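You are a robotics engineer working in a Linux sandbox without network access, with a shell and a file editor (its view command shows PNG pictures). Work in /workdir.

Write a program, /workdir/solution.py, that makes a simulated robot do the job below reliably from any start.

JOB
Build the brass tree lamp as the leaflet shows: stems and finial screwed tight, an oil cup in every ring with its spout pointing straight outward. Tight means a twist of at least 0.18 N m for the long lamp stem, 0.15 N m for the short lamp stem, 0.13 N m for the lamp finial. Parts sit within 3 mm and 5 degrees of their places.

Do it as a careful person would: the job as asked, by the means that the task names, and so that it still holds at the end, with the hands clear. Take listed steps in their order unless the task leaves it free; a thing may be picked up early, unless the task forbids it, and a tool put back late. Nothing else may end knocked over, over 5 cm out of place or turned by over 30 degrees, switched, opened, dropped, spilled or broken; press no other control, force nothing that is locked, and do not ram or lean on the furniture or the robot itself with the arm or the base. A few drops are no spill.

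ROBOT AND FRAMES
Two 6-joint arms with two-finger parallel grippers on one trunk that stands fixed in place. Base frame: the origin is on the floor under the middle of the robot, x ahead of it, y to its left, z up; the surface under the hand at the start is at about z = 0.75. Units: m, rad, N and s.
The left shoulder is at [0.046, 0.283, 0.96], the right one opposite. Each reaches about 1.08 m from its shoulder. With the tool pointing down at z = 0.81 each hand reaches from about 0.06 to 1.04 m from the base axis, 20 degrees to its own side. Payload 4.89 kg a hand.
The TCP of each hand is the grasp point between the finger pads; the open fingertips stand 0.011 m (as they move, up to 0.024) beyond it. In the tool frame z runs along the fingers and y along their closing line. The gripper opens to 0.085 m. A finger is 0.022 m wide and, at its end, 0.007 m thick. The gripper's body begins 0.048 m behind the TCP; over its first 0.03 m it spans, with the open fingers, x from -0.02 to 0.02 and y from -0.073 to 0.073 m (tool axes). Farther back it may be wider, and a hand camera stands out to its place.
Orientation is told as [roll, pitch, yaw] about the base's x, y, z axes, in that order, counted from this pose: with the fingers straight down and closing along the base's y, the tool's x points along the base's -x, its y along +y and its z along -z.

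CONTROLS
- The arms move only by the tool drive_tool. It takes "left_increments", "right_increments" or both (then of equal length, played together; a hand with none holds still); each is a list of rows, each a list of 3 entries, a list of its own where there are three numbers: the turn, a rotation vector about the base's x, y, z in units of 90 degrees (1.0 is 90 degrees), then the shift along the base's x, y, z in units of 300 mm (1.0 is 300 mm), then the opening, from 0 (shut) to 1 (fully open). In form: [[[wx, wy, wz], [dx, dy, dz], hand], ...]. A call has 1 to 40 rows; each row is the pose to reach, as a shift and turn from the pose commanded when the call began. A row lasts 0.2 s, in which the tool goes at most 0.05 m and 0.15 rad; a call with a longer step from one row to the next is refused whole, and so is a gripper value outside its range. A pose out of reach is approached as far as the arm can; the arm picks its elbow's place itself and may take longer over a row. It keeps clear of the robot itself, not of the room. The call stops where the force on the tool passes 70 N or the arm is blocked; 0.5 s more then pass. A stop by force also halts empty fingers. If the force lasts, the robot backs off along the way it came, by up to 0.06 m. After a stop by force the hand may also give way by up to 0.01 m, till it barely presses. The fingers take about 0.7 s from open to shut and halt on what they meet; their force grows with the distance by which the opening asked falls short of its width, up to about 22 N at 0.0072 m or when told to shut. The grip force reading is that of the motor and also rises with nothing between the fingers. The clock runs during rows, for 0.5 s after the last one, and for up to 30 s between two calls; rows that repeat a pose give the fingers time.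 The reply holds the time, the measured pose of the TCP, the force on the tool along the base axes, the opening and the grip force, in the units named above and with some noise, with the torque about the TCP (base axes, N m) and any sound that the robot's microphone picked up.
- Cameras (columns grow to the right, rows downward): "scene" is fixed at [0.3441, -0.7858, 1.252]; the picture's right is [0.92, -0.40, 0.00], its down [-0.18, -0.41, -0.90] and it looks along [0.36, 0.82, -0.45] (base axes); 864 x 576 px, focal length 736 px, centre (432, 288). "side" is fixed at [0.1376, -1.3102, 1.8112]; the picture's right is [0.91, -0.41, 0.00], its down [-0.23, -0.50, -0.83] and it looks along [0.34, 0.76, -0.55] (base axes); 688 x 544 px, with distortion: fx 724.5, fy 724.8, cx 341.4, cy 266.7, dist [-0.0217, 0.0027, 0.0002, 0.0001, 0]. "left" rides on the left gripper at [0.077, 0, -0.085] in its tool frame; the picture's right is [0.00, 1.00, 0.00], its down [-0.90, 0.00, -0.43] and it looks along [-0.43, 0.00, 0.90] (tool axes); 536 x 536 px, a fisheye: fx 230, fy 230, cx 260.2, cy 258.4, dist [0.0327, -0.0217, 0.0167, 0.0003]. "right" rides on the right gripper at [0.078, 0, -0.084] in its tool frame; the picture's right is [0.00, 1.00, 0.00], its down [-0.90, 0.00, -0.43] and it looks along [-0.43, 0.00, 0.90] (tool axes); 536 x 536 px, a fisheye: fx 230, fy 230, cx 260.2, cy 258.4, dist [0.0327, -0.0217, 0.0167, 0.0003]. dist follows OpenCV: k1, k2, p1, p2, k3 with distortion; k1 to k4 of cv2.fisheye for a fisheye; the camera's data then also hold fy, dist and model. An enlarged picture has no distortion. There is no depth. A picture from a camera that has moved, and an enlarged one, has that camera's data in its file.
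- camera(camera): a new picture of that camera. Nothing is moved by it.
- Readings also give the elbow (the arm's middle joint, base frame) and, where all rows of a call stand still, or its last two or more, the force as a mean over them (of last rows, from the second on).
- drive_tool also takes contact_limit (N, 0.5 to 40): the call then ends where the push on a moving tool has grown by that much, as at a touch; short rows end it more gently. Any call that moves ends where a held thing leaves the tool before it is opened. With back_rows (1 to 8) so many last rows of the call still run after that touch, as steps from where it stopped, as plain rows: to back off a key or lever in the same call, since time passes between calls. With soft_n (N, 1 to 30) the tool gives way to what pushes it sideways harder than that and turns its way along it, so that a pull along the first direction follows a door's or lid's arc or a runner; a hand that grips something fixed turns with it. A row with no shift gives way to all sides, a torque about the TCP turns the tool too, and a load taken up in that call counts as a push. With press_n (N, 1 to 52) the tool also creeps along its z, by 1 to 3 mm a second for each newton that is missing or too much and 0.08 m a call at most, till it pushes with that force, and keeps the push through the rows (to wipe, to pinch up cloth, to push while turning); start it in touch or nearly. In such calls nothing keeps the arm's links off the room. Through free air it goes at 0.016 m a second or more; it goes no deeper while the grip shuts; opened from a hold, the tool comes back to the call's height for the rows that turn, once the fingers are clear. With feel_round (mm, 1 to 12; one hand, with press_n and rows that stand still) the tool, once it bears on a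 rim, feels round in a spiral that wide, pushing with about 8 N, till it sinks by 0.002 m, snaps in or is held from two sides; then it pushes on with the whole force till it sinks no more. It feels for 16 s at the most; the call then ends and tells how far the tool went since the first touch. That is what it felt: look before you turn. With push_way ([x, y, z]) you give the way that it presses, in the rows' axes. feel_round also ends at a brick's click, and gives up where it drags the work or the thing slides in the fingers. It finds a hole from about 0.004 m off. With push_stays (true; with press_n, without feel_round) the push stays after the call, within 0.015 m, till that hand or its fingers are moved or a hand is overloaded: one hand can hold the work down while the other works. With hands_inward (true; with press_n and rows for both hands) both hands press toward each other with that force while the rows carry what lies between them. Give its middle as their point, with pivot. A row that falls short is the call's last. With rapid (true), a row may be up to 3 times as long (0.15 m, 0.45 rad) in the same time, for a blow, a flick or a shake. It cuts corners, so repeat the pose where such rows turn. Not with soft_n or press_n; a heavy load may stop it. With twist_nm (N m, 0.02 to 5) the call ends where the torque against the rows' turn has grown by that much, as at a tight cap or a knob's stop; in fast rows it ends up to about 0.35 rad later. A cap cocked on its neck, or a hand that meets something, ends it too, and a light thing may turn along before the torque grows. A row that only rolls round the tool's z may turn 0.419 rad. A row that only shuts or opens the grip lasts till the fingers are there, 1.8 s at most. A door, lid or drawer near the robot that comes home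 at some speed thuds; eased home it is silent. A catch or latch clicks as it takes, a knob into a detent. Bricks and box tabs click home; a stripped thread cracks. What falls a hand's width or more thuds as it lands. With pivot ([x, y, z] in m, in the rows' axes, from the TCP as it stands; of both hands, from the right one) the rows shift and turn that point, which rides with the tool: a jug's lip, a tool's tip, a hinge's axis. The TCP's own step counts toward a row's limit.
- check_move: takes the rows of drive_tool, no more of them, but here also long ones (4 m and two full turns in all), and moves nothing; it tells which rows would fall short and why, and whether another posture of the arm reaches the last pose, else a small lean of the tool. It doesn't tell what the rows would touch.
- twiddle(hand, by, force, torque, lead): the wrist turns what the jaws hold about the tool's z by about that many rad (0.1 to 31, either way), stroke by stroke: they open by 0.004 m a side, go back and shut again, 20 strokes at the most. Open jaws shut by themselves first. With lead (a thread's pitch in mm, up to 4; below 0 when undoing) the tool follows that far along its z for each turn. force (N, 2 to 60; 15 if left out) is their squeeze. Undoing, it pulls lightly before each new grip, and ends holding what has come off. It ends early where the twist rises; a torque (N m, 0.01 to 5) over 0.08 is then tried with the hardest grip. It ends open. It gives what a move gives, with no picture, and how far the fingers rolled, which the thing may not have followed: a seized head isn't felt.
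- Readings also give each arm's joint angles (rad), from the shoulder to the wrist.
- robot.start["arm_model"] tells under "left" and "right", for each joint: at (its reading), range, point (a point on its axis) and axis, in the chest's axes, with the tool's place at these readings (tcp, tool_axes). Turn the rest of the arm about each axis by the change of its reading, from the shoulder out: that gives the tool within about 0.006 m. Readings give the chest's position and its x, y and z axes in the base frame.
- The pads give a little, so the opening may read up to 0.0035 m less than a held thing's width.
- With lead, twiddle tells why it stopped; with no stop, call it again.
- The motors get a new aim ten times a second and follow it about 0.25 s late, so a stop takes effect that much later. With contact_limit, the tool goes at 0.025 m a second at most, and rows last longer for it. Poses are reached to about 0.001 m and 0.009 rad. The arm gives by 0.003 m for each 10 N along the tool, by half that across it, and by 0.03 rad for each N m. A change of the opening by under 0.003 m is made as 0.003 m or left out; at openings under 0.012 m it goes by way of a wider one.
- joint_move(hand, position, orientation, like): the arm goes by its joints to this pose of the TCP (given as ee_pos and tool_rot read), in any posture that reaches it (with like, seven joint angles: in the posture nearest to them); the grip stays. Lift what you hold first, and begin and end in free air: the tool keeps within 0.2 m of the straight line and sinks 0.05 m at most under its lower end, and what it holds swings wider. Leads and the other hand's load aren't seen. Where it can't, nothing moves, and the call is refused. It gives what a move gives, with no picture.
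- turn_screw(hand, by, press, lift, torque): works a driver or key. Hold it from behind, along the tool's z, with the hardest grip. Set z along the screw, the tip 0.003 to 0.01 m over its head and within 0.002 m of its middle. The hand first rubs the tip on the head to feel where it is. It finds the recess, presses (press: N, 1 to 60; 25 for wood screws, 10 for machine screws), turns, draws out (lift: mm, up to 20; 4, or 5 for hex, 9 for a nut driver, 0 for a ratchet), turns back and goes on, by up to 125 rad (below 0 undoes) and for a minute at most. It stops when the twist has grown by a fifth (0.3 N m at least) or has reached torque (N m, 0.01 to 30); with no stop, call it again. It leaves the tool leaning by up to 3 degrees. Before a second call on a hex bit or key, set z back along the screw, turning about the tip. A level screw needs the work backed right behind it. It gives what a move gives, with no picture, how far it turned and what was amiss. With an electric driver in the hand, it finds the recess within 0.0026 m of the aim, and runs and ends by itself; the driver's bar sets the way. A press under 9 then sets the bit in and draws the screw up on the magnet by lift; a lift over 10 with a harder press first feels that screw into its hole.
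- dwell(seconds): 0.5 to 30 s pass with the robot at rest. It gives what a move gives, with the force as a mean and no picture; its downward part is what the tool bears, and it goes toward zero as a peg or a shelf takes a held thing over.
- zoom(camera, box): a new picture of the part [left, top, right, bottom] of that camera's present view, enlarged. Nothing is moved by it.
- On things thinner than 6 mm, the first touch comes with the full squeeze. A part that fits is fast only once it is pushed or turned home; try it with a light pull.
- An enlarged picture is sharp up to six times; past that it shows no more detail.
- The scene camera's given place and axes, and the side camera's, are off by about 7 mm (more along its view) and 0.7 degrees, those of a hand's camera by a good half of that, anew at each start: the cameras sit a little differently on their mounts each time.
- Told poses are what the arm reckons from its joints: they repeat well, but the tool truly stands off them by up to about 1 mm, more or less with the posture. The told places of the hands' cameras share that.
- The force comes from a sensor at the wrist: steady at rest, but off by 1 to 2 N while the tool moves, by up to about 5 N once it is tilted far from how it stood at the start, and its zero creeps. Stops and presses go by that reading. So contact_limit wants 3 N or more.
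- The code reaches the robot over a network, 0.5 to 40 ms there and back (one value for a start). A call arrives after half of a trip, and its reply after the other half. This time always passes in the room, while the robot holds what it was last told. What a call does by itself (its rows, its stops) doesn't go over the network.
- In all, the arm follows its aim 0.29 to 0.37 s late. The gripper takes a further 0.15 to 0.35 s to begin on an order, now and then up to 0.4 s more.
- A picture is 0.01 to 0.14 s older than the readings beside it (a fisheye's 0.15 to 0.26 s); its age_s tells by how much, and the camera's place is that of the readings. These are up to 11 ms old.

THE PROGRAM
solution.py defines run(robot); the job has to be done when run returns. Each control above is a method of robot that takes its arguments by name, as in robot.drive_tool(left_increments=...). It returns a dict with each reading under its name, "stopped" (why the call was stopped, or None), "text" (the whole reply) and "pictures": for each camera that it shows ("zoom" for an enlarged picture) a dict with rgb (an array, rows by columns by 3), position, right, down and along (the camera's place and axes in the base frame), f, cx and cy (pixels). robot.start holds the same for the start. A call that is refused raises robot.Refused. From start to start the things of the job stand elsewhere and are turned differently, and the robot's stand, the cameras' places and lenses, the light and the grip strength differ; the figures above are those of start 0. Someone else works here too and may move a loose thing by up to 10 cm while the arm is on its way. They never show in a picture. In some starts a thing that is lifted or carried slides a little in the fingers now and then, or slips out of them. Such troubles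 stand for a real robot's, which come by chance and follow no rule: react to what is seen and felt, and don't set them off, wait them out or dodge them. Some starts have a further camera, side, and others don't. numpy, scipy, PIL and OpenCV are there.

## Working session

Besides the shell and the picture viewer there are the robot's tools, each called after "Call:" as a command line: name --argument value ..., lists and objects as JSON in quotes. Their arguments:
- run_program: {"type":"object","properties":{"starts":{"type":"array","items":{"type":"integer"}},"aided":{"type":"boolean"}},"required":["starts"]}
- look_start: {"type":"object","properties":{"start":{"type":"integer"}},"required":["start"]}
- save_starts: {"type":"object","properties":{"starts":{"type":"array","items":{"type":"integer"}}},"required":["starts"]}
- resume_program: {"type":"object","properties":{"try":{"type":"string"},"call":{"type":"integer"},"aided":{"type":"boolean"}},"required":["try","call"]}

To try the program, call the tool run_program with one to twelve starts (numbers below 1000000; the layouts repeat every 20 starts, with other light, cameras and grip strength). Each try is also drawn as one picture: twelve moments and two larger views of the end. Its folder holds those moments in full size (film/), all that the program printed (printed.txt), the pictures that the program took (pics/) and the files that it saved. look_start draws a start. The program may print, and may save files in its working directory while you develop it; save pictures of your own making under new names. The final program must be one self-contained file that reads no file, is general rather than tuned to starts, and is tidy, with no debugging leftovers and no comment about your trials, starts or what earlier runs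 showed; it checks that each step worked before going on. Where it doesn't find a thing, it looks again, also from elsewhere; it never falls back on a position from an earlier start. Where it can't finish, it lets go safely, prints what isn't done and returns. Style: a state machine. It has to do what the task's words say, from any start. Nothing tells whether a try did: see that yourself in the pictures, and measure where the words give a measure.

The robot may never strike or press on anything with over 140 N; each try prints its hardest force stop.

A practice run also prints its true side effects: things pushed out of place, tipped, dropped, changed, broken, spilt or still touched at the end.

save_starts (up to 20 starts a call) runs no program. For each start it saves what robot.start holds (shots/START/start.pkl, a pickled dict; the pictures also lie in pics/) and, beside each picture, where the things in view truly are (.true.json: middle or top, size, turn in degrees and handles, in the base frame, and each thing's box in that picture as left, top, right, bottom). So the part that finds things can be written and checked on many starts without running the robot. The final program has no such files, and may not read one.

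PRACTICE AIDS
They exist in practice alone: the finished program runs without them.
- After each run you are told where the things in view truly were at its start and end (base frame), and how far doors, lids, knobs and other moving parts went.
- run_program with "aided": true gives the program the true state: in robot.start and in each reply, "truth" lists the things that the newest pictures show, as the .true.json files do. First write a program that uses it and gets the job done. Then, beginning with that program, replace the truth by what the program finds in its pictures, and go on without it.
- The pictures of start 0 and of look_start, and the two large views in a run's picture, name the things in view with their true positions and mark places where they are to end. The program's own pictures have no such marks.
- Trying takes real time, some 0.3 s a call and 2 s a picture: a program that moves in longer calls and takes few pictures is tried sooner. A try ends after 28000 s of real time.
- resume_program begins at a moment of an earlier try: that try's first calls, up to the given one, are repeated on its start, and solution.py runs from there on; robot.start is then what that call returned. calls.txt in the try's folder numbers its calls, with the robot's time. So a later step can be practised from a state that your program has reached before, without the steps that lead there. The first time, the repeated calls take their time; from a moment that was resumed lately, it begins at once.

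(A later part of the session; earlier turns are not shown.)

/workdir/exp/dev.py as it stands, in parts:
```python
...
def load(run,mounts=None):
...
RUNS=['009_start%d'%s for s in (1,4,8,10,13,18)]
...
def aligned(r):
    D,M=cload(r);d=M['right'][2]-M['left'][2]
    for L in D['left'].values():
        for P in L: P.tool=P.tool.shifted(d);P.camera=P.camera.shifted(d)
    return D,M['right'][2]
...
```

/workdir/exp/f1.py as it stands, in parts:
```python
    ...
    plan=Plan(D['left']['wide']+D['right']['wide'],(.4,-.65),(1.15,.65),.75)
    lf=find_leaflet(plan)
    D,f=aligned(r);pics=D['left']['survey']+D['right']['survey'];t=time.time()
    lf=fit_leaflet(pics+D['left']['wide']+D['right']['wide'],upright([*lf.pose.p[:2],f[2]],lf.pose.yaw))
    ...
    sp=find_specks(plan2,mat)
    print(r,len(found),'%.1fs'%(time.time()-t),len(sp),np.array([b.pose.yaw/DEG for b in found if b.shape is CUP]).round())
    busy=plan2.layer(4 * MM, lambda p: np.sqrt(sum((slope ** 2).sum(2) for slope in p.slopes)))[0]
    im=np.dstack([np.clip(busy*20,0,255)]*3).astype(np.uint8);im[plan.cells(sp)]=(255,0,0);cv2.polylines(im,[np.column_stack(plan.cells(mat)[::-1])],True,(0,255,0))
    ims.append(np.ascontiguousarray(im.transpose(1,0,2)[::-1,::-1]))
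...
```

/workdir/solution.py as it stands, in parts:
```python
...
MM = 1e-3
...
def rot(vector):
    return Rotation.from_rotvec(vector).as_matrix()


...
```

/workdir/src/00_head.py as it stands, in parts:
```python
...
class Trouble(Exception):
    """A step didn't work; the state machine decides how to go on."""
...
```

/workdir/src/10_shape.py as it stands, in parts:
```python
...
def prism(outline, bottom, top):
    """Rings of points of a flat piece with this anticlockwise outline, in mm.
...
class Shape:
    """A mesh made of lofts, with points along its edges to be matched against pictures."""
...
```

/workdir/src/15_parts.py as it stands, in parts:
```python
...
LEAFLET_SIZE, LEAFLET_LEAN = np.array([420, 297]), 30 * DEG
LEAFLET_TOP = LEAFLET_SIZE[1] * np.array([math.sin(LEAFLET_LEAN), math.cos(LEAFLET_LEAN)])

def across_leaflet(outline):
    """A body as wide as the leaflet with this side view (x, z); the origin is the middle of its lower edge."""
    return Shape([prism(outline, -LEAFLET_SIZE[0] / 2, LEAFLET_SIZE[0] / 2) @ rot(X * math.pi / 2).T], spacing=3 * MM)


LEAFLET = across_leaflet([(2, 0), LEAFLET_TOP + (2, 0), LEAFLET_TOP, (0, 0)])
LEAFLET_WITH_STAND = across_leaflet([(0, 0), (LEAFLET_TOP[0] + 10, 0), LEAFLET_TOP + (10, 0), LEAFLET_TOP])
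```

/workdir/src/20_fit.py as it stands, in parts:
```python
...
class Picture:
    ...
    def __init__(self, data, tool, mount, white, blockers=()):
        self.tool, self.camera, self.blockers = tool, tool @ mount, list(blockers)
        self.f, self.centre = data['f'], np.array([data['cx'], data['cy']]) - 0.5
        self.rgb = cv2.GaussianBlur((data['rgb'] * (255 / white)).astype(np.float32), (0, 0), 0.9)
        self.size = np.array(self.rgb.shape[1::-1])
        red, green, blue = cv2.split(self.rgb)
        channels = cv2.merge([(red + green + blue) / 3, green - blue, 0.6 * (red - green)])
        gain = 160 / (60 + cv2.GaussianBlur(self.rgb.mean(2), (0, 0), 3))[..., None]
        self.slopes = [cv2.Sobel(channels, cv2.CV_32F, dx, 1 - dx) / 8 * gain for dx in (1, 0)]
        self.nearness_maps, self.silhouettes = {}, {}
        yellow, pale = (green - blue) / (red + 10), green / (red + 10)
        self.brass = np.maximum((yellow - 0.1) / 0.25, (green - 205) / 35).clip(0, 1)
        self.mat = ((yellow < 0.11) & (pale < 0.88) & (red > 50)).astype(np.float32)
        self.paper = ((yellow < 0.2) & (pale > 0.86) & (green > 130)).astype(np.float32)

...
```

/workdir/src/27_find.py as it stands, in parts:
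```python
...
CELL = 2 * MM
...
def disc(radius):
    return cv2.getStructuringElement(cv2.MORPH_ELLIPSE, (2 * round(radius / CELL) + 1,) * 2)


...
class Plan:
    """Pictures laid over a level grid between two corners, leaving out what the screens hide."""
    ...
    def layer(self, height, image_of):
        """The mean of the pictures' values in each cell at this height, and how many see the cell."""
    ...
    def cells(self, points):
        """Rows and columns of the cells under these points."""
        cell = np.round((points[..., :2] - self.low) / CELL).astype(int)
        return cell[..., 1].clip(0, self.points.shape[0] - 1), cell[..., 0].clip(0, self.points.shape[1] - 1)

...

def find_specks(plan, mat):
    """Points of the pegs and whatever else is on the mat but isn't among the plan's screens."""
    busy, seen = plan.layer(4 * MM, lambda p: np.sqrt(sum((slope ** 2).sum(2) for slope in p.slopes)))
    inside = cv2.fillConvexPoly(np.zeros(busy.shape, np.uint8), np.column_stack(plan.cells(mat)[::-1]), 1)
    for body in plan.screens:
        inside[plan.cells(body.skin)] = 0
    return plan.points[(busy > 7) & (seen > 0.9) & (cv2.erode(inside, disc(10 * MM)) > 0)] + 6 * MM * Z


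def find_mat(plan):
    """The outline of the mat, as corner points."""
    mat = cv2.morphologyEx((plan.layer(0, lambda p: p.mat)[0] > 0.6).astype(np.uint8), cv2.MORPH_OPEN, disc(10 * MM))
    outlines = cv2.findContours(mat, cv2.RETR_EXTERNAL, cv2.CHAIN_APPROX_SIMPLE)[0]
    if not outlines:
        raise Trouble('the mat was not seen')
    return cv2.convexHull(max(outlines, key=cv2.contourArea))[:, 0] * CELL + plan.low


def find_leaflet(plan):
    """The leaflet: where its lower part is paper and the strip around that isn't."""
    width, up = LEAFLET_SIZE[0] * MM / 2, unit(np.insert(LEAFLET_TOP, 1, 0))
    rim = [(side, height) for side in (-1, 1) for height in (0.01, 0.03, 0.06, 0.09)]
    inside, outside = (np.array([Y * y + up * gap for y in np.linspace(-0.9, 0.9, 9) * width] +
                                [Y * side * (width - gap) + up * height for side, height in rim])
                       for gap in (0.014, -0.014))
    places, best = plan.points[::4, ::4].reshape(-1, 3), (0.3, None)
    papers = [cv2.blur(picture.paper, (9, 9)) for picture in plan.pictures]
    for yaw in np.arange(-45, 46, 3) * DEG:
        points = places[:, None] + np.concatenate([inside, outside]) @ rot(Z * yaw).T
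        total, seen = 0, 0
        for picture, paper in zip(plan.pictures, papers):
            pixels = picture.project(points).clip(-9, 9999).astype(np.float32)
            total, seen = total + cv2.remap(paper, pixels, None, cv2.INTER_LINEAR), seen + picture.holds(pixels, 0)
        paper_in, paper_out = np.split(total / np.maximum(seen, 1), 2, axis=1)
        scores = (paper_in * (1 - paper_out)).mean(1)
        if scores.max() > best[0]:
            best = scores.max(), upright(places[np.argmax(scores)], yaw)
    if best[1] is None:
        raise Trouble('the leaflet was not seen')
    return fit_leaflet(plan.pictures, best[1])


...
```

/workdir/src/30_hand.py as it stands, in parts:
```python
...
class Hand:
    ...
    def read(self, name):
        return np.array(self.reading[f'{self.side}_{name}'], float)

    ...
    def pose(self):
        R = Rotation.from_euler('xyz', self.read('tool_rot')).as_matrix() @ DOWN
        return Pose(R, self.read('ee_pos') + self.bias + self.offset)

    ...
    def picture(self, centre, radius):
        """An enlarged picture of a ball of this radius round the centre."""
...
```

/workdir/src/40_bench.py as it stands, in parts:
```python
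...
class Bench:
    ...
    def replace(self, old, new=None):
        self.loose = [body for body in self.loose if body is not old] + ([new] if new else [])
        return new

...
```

View /workdir/v/a.png

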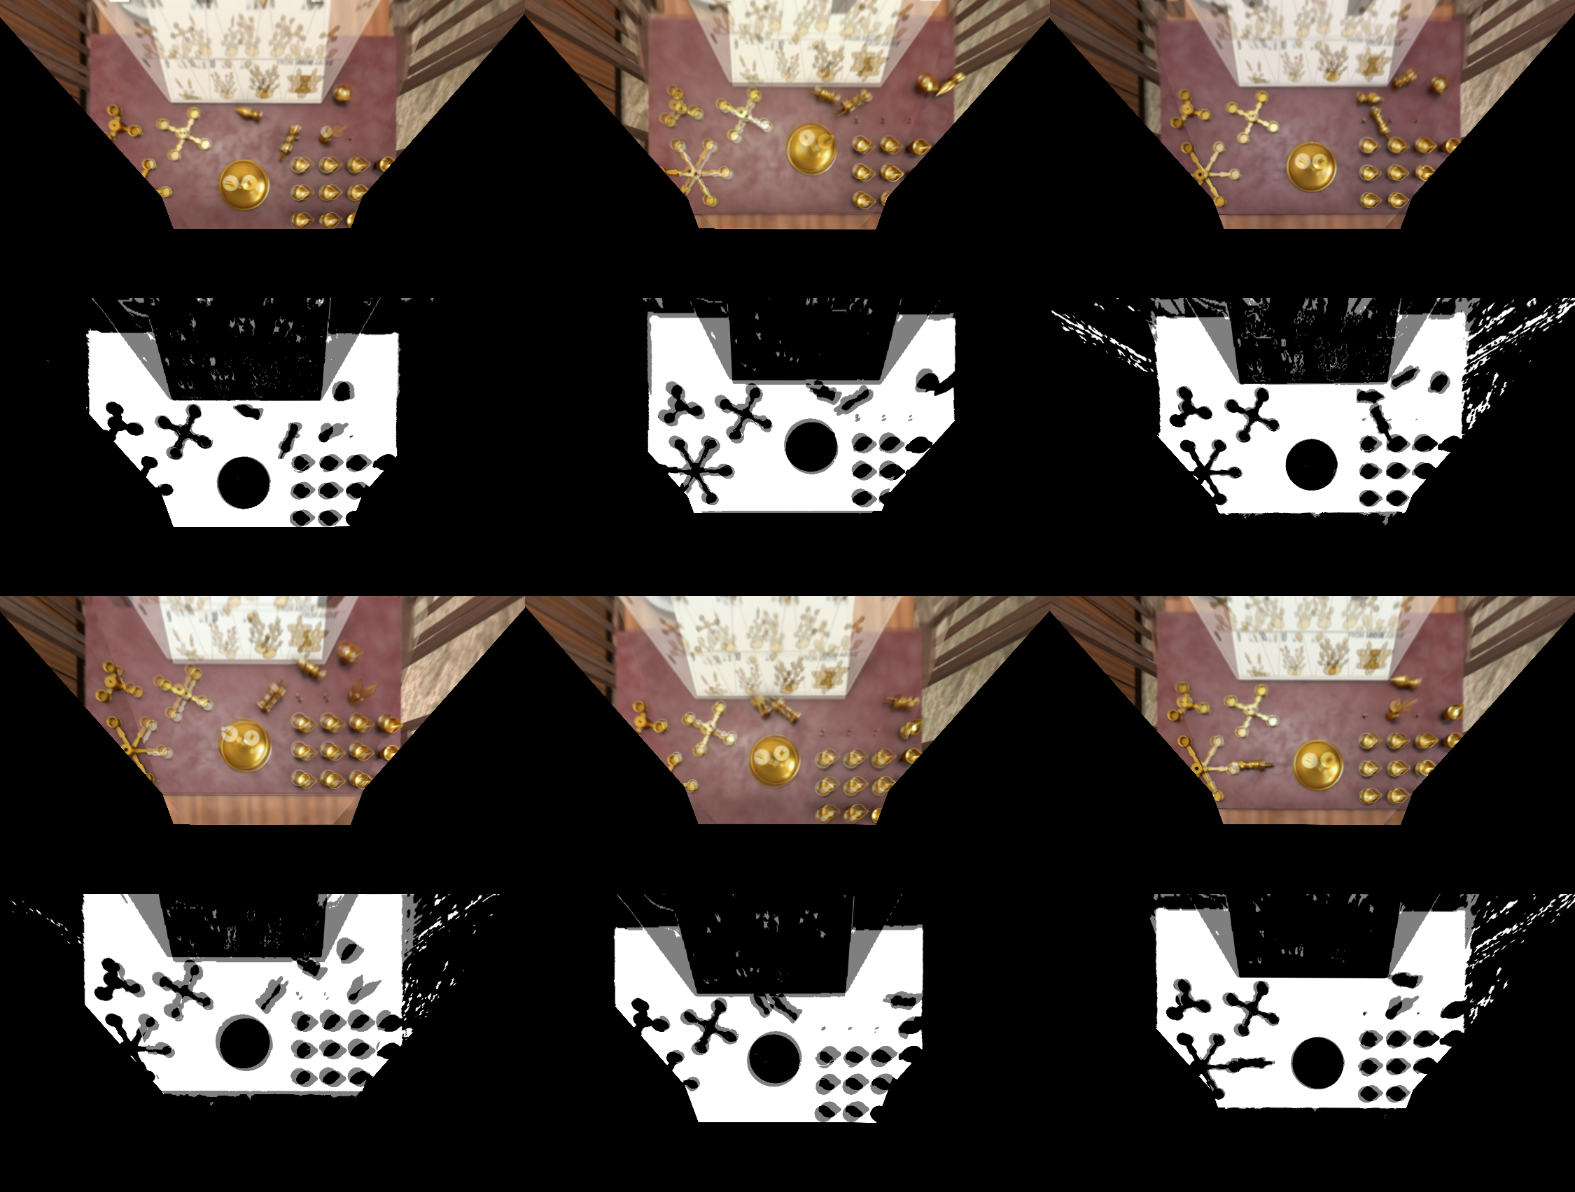

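```bash
cd /workdir && ls shots/3 shots/3/pics; python3 - <<'E'
import json,glob,pickle,numpy as np
print(json.load(open(glob.glob('/workdir/shots/3/pics/*scene.true.json')[0]))) if 0 else None
for s in (1,4,8,10,13,18):
    d=pickle.load(open(f'exp/bench_{s}.pkl','rb'))
    R,p=d['leaflet'];print(s,np.round(p,3),round(np.degrees(np.arctan2(R[1,0],R[0,0])),1),np.round(d['foot'],3),np.round(d['mat'].min(0)-p[:2],3),np.round(d['mat'].max(0)-p[:2],3))
E
```

```text
shots/3:
pics
start.pkl

shots/3/pics:
000_left.json
000_left.png
000_left.true.json
000_right.json
000_right.png
000_right.true.json
000_scene.json
000_scene.png
000_scene.true.json
000_side.json
000_side.png
000_side.true.json
1 [0.9   0.044 0.759] 0.6 [0.669 0.049 0.759] [-0.366 -0.432] [0.194 0.444]
4 [ 0.952 -0.054  0.759] -0.0 [ 0.769 -0.072  0.759] [-0.366 -0.432] [0.168 0.442]
8 [ 0.952 -0.005  0.759] -0.0 [ 0.721 -0.     0.759] [-0.404 -0.545] [0.168 0.587]
10 [1.003 0.044 0.761] 0.2 [0.77  0.05  0.761] [-0.371 -0.432] [0.117 0.554]
13 [0.9   0.043 0.759] 0.1 [0.72  0.035 0.759] [-0.364 -0.429] [0.196 0.445]
18 [ 0.952 -0.005  0.759] 0.3 [ 0.711 -0.019  0.759] [-0.404 -0.431] [0.168 0.581]
```

```bash
cd /workdir && python3 - <<'E'
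import re
s=open('src/15_parts.py').read()
old=s[s.index('    return Shape([prism(outline, -LEAFLET_SIZE'):s.index('LEAFLET = across')]
new='''    out, back = (np.linspace(a, b, 9) for a, b in (outline[:2], outline[2:]))
    rings = prism(np.concatenate([out, back]), -LEAFLET_SIZE[0] / 2, LEAFLET_SIZE[0] / 2)
    loft = np.concatenate([rings[:1], np.linspace(rings[1], rings[2], 11), rings[3:]])
    return Shape([loft @ rot(X * math.pi / 2).T], spacing=3 * MM)


'''
s=s.replace(old,new)
s=s.replace("across_leaflet([(0, 0), (LEAFLET_TOP[0] + 10, 0), LEAFLET_TOP + (10, 0), LEAFLET_TOP])","across_leaflet([(LEAFLET_TOP[0] + 10, 0), LEAFLET_TOP + (10, 0), LEAFLET_TOP, (0, 0)])")
open('src/15_parts.py','w').write(s)
s=open('src/27_find.py').read()
old=s[s.index('def find_specks'):s.index('def find_leaflet')]
new='''def find_specks(plan, mat):
    """Points of the pegs and whatever else is on the mat but isn't among the plan's screens."""
    busy, seen = plan.layer(4 * MM, lambda p: np.sqrt(sum((slope ** 2).sum(2) for slope in p.slopes)))
    inside = within(plan.points, mat).astype(np.uint8)
    for body in plan.screens:
        inside[plan.cells(body.skin)] = 0
    return plan.points[(busy > 7) & (seen > 0.9) & (cv2.erode(inside, disc(10 * MM)) > 0)] + 6 * MM * Z


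def within(points, box, margin=0.0):
    return ((points[..., :2] > box[0] + margin) & (points[..., :2] < box[1] - margin)).all(-1)


def find_mat(plan):
    """The near right and far left corners of the mat: the box in which most of what is seen has its colour."""
    def best_run(votes):
        total = np.cumsum(np.r_[0, votes])
        end = np.argmax(total - np.minimum.accumulate(total))
        return slice(np.argmin(total[:end + 1]), end)

    mat, seen = plan.layer(0, lambda picture: picture.mat)
    votes, rows = (mat - 0.5) * (seen > 0.5), slice(None)
    for _ in range(3):
        columns = best_run(votes[rows].sum(0))
        rows = best_run(votes[:, columns].sum(1))
    if min(rows.stop - rows.start, columns.stop - columns.start) * CELL < 0.2:
        raise Trouble('the mat was not seen')
    return plan.points[[rows.start, rows.stop - 1], [columns.start, columns.stop - 1], :2]


'''
s=s.replace(old,new)
open('src/27_find.py','w').write(s)
s=open('exp/f1.py').read()
s=s.replace("cv2.polylines(im,[np.column_stack(plan.cells(mat)[::-1])],True,(0,255,0))","cv2.rectangle(im,*[tuple(map(int,q)) for q in np.column_stack(plan.cells(mat)[::-1])],(0,255,0))")
s=s.replace("lf=find_leaflet(plan)\n","lf=find_leaflet(plan);plan=Plan(plan.pictures,(.4,-.65),(1.15,.65),.75,[lf]);print(find_mat(plan)-lf.pose.p[:2])\n")
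s=s.replace("print(r,len(found)","print(r,(mat-lf.pose.p[:2]).ravel(),len(found)")
open('exp/f1.py','w').write(s)
E
python3 exp/f1.py
```

```text
[[-0.508 -0.441]
 [ 0.194  0.451]]
009_start1 [-0.366 -0.431  0.19   0.441] 19 20.1s 248 [ -91.  -91.  -90.  -90.  -90.  -91.  -90.  -91.  -90.  -90. -136.  -91.  -90.]
[[-0.365 -0.429]
 [ 0.193  0.457]]
009_start4 [-0.366 -0.432  0.168  0.44 ] 19 19.6s 350 [ -90.  -91.  -84.  -88.  -90.  -88.  -90.  -90. -124.  -89.  -91.  -90.  -91.]
[[-0.369 -0.438]
 [ 0.193  0.448]]
009_start8 [-0.368 -0.545  0.168  0.587] 19 21.5s 3833 [-91. -90. -91. -91. -90. -95. -90. -91. -90. -91. 180. -91. -91.]
[[-0.373 -0.446]
 [ 0.139  0.474]]
009_start10 [-0.369 -0.43   0.117  0.554] 19 23.7s 1922 [-91. -91. -91. -90. -90. -97. -90. -83. -89. -91. -91. -90. -90.]
[[-0.508 -0.433]
 [ 0.198  0.455]]
009_start13 [-0.364 -0.429  0.194  0.443] 19 24.2s 151 [-90. -90. -52. -90. -91. -90. -90. -91. -90. -85. -91. -90. -89.]
[[-0.375 -0.443]
 [ 0.185  0.451]]
009_start18 [-0.366 -0.429  0.168  0.579] 19 22.8s 1978 [-90. -89. -90. -49. -91. -91. -90. -90. -89. -90. -91. -91. -90.]
```

View /workdir/v/a.png

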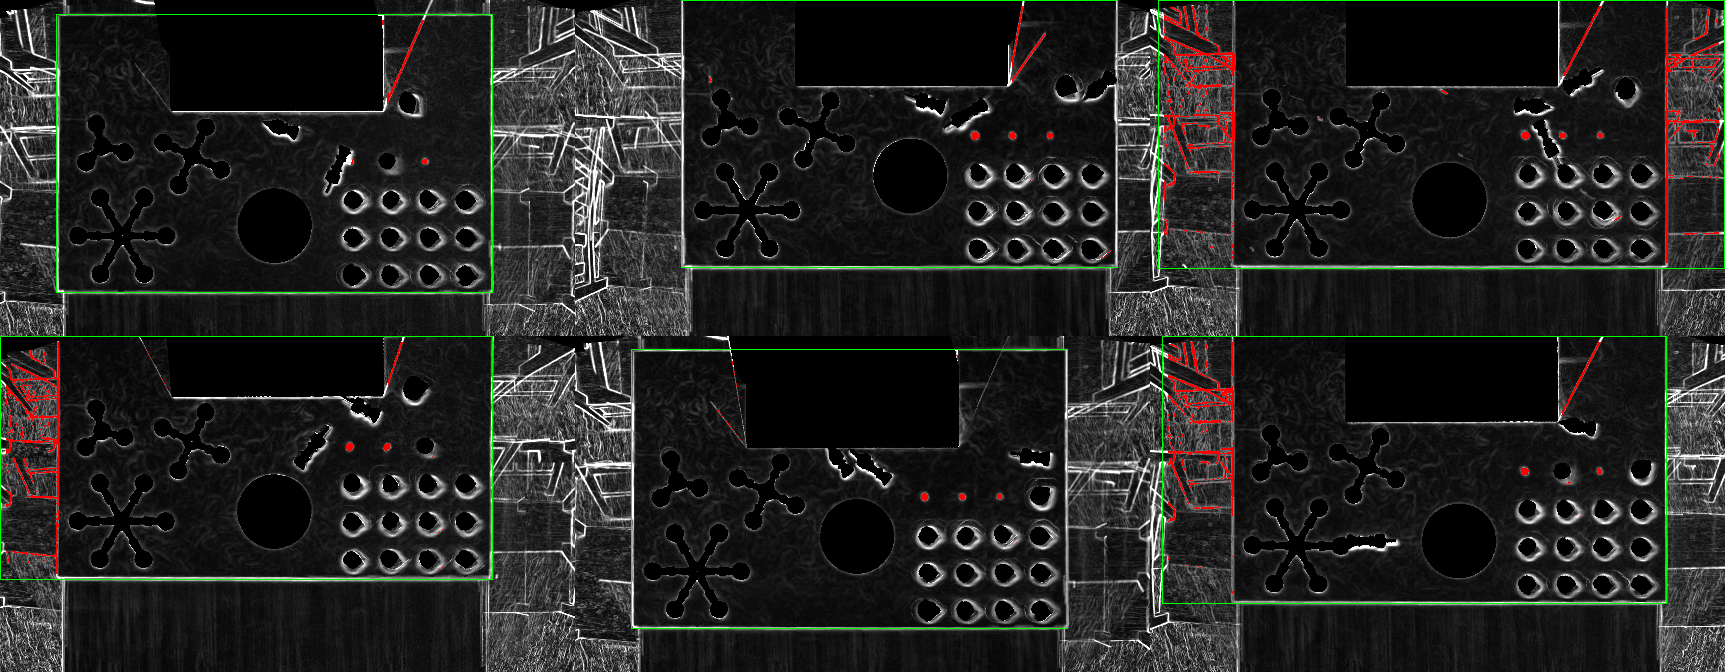

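```bash
cd /workdir && cat > exp/f5.py <<'E'
exec(open('/workdir/exp/dev.py').read())
for r in RUNS:
    D,f=aligned(r);d=pickle.load(open(f'exp/bench_{r.split("start")[1]}.pkl','rb'));lp=d['leaflet'][1]
    for side in D:
        plan=Plan(D[side]['survey'],(.45,-.62),(1.12,.62),f[2])
        rgb=np.dstack([plan.layer(0,lambda p:np.ascontiguousarray(p.rgb[...,c]))[0] for c in range(3)]);seen=plan.layer(0,lambda p:p.mat)[1]
        rel=plan.points-lp
        R,G,B=rgb.transpose(2,0,1);yel=(G-B)/(R+10);pale=G/(R+10)
        out=[]
        for name,m in (('mat',(abs(rel[...,1])<.42)&(rel[...,0]>-.35)&(rel[...,0]<-.02)&(yel<.11)),('off',abs(rel[...,1])>.46),('wood',(abs(rel[...,1])<.4)&(rel[...,0]<-.38))):
            m=m&(seen>.9)
            if m.sum(): out.append(f'{name} y{np.percentile(yel[m],[10,50,90]).round(2)} p{np.percentile(pale[m],[10,50,90]).round(2)} R{np.median(R[m]):.0f}')
        print(r[4:],side[0],' | '.join(out))
E
python3 exp/f5.py
```

```text
start1 l mat y[0.02 0.03 0.04] p[0.62 0.66 0.71] R146 | off y[0.11 0.13 0.16] p[0.68 0.75 0.84] R140 | wood y[0.17 0.18 0.2 ] p[0.61 0.64 0.67] R163
start1 r mat y[0.02 0.02 0.04] p[0.63 0.67 0.72] R150 | off y[0.11 0.13 0.15] p[0.67 0.76 0.84] R137 | wood y[0.17 0.18 0.2 ] p[0.62 0.65 0.67] R173
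start4 l mat y[0.03 0.03 0.05] p[0.65 0.69 0.74] R149 | off y[0.11 0.15 0.17] p[0.7  0.79 0.86] R138 | wood y[0.17 0.19 0.2 ] p[0.64 0.66 0.69] R160
start4 r mat y[0.04 0.04 0.06] p[0.63 0.67 0.72] R156 | off y[0.13 0.15 0.18] p[0.68 0.75 0.84] R144 | wood y[0.18 0.19 0.2 ] p[0.62 0.64 0.67] R179
start8 l mat y[-0.02 -0.02  0.01] p[0.63 0.67 0.71] R132 | off y[0.06 0.09 0.12] p[0.68 0.77 0.84] R131 | wood y[0.13 0.15 0.17] p[0.62 0.65 0.68] R150
start8 r mat y[-0.02 -0.02  0.02] p[0.65 0.69 0.72] R131 | off y[0.08 0.1  0.12] p[0.69 0.78 0.86] R128 | wood y[0.14 0.16 0.18] p[0.64 0.66 0.69] R162
start10 l mat y[-0.01 -0.01  0.02] p[0.63 0.67 0.72] R145 | off y[0.07 0.1  0.13] p[0.69 0.76 0.82] R132 | wood y[0.13 0.15 0.17] p[0.61 0.64 0.68] R155
start10 r mat y[-0.02 -0.01  0.02] p[0.68 0.72 0.77] R140 | off y[0.09 0.12 0.14] p[0.7  0.82 0.89] R130 | wood y[0.15 0.17 0.19] p[0.66 0.69 0.72] R164
start13 l mat y[0.02 0.03 0.04] p[0.64 0.68 0.73] R139 | off y[0.11 0.14 0.17] p[0.71 0.77 0.87] R131 | wood y[0.17 0.19 0.2 ] p[0.64 0.66 0.69] R156
start13 r mat y[0.02 0.02 0.04] p[0.63 0.68 0.72] R148 | off y[0.11 0.13 0.15] p[0.68 0.77 0.85] R124 | wood y[0.17 0.18 0.2 ] p[0.63 0.65 0.67] R167
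start18 l mat y[-0.02 -0.01  0.01] p[0.66 0.7  0.74] R139 | off y[0.07 0.1  0.12] p[0.7  0.79 0.87] R122 | wood y[0.13 0.15 0.17] p[0.64 0.67 0.7 ] R151
start18 r mat y[0.02 0.03 0.05] p[0.65 0.7  0.74] R153 | off y[0.12 0.14 0.17] p[0.69 0.78 0.86] R137 | wood y[0.17 0.19 0.2 ] p[0.64 0.66 0.69] R174
```

```bash
cd /workdir && python3 - <<'E'
s=open('src/20_fit.py').read()
s=s.replace('''        self.brass = np.maximum(''','''        yellow -= np.clip(np.percentile(yellow[::4, ::4], 25) - 0.02, -0.05, 0.03)
        self.brass = np.maximum(''')
s=s.replace("((yellow < 0.11) & (pale < 0.88)","((yellow < 0.08) & (pale < 0.88)")
open('src/20_fit.py','w').write(s)
s=open('src/15_parts.py').read()
s=s.replace('''def across_leaflet(outline):
    """A body as wide as the leaflet with this side view (x, z); the origin is the middle of its lower edge."""''','''def across_leaflet(outline, margin=0):
    """A body as wide as the leaflet with this side view (x, z); the origin is the middle of its lower edge."""''')
s=s.replace("-LEAFLET_SIZE[0] / 2, LEAFLET_SIZE[0] / 2)","-LEAFLET_SIZE[0] / 2 - margin, LEAFLET_SIZE[0] / 2 + margin)")
s=s.replace("LEAFLET_TOP + (10, 0), LEAFLET_TOP, (0, 0)])","LEAFLET_TOP + (10, 0), LEAFLET_TOP, (0, 0)], 4)")
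open('src/15_parts.py','w').write(s)
E
cat >> exp/f1.py <<'E'
E
python3 exp/f1.py
```

```text
[[-0.508 -0.439]
 [ 0.192  0.449]]
009_start1 [-0.366 -0.431  0.19   0.439] 19 23.3s 36 [ -91.  -91.  -90.  -90.  -90.  -91.  -90.  -91.  -90.  -90. -136.  -91.  -90.]
[[-0.365 -0.427]
 [ 0.193  0.455]]
009_start4 [-0.366 -0.43   0.168  0.438] 19 23.9s 156 [ -90.  -91.  -90.  -84.  -88.  -88. -124.  -90.  -90.  -89.  -91.  -90.  -91.]
[[-0.367 -0.426]
 [ 0.189  0.44 ]]
009_start8 [-0.364 -0.431  0.168  0.439] 19 25.2s 126 [-91. -90. -91. -91. -90. -95. -90. -91. -90. 180. -91. -91. -91.]
[[-0.373 -0.44 ]
 [ 0.139  0.474]]
009_start10 [-0.367 -0.43   0.117  0.44 ] 19 23.7s 95 [-91. -90. -91. -90. -90. -97. -90. -83. -89. -91. -91. -90. -90.]
[[-0.508 -0.431]
 [ 0.194  0.453]]
009_start13 [-0.364 -0.427  0.194  0.441] 19 25.6s 97 [-90. -90. -52. -90. -91. -90. -90. -90. -90. -85. -91. -90. -89.]
[[-0.373 -0.435]
 [ 0.185  0.449]]
009_start18 [-0.364 -0.429  0.168  0.439] 19 25.0s 81 [-89. -90. -90. -50. -91. -91. -90. -90. -89. -90. -90. -91. -90.]
```

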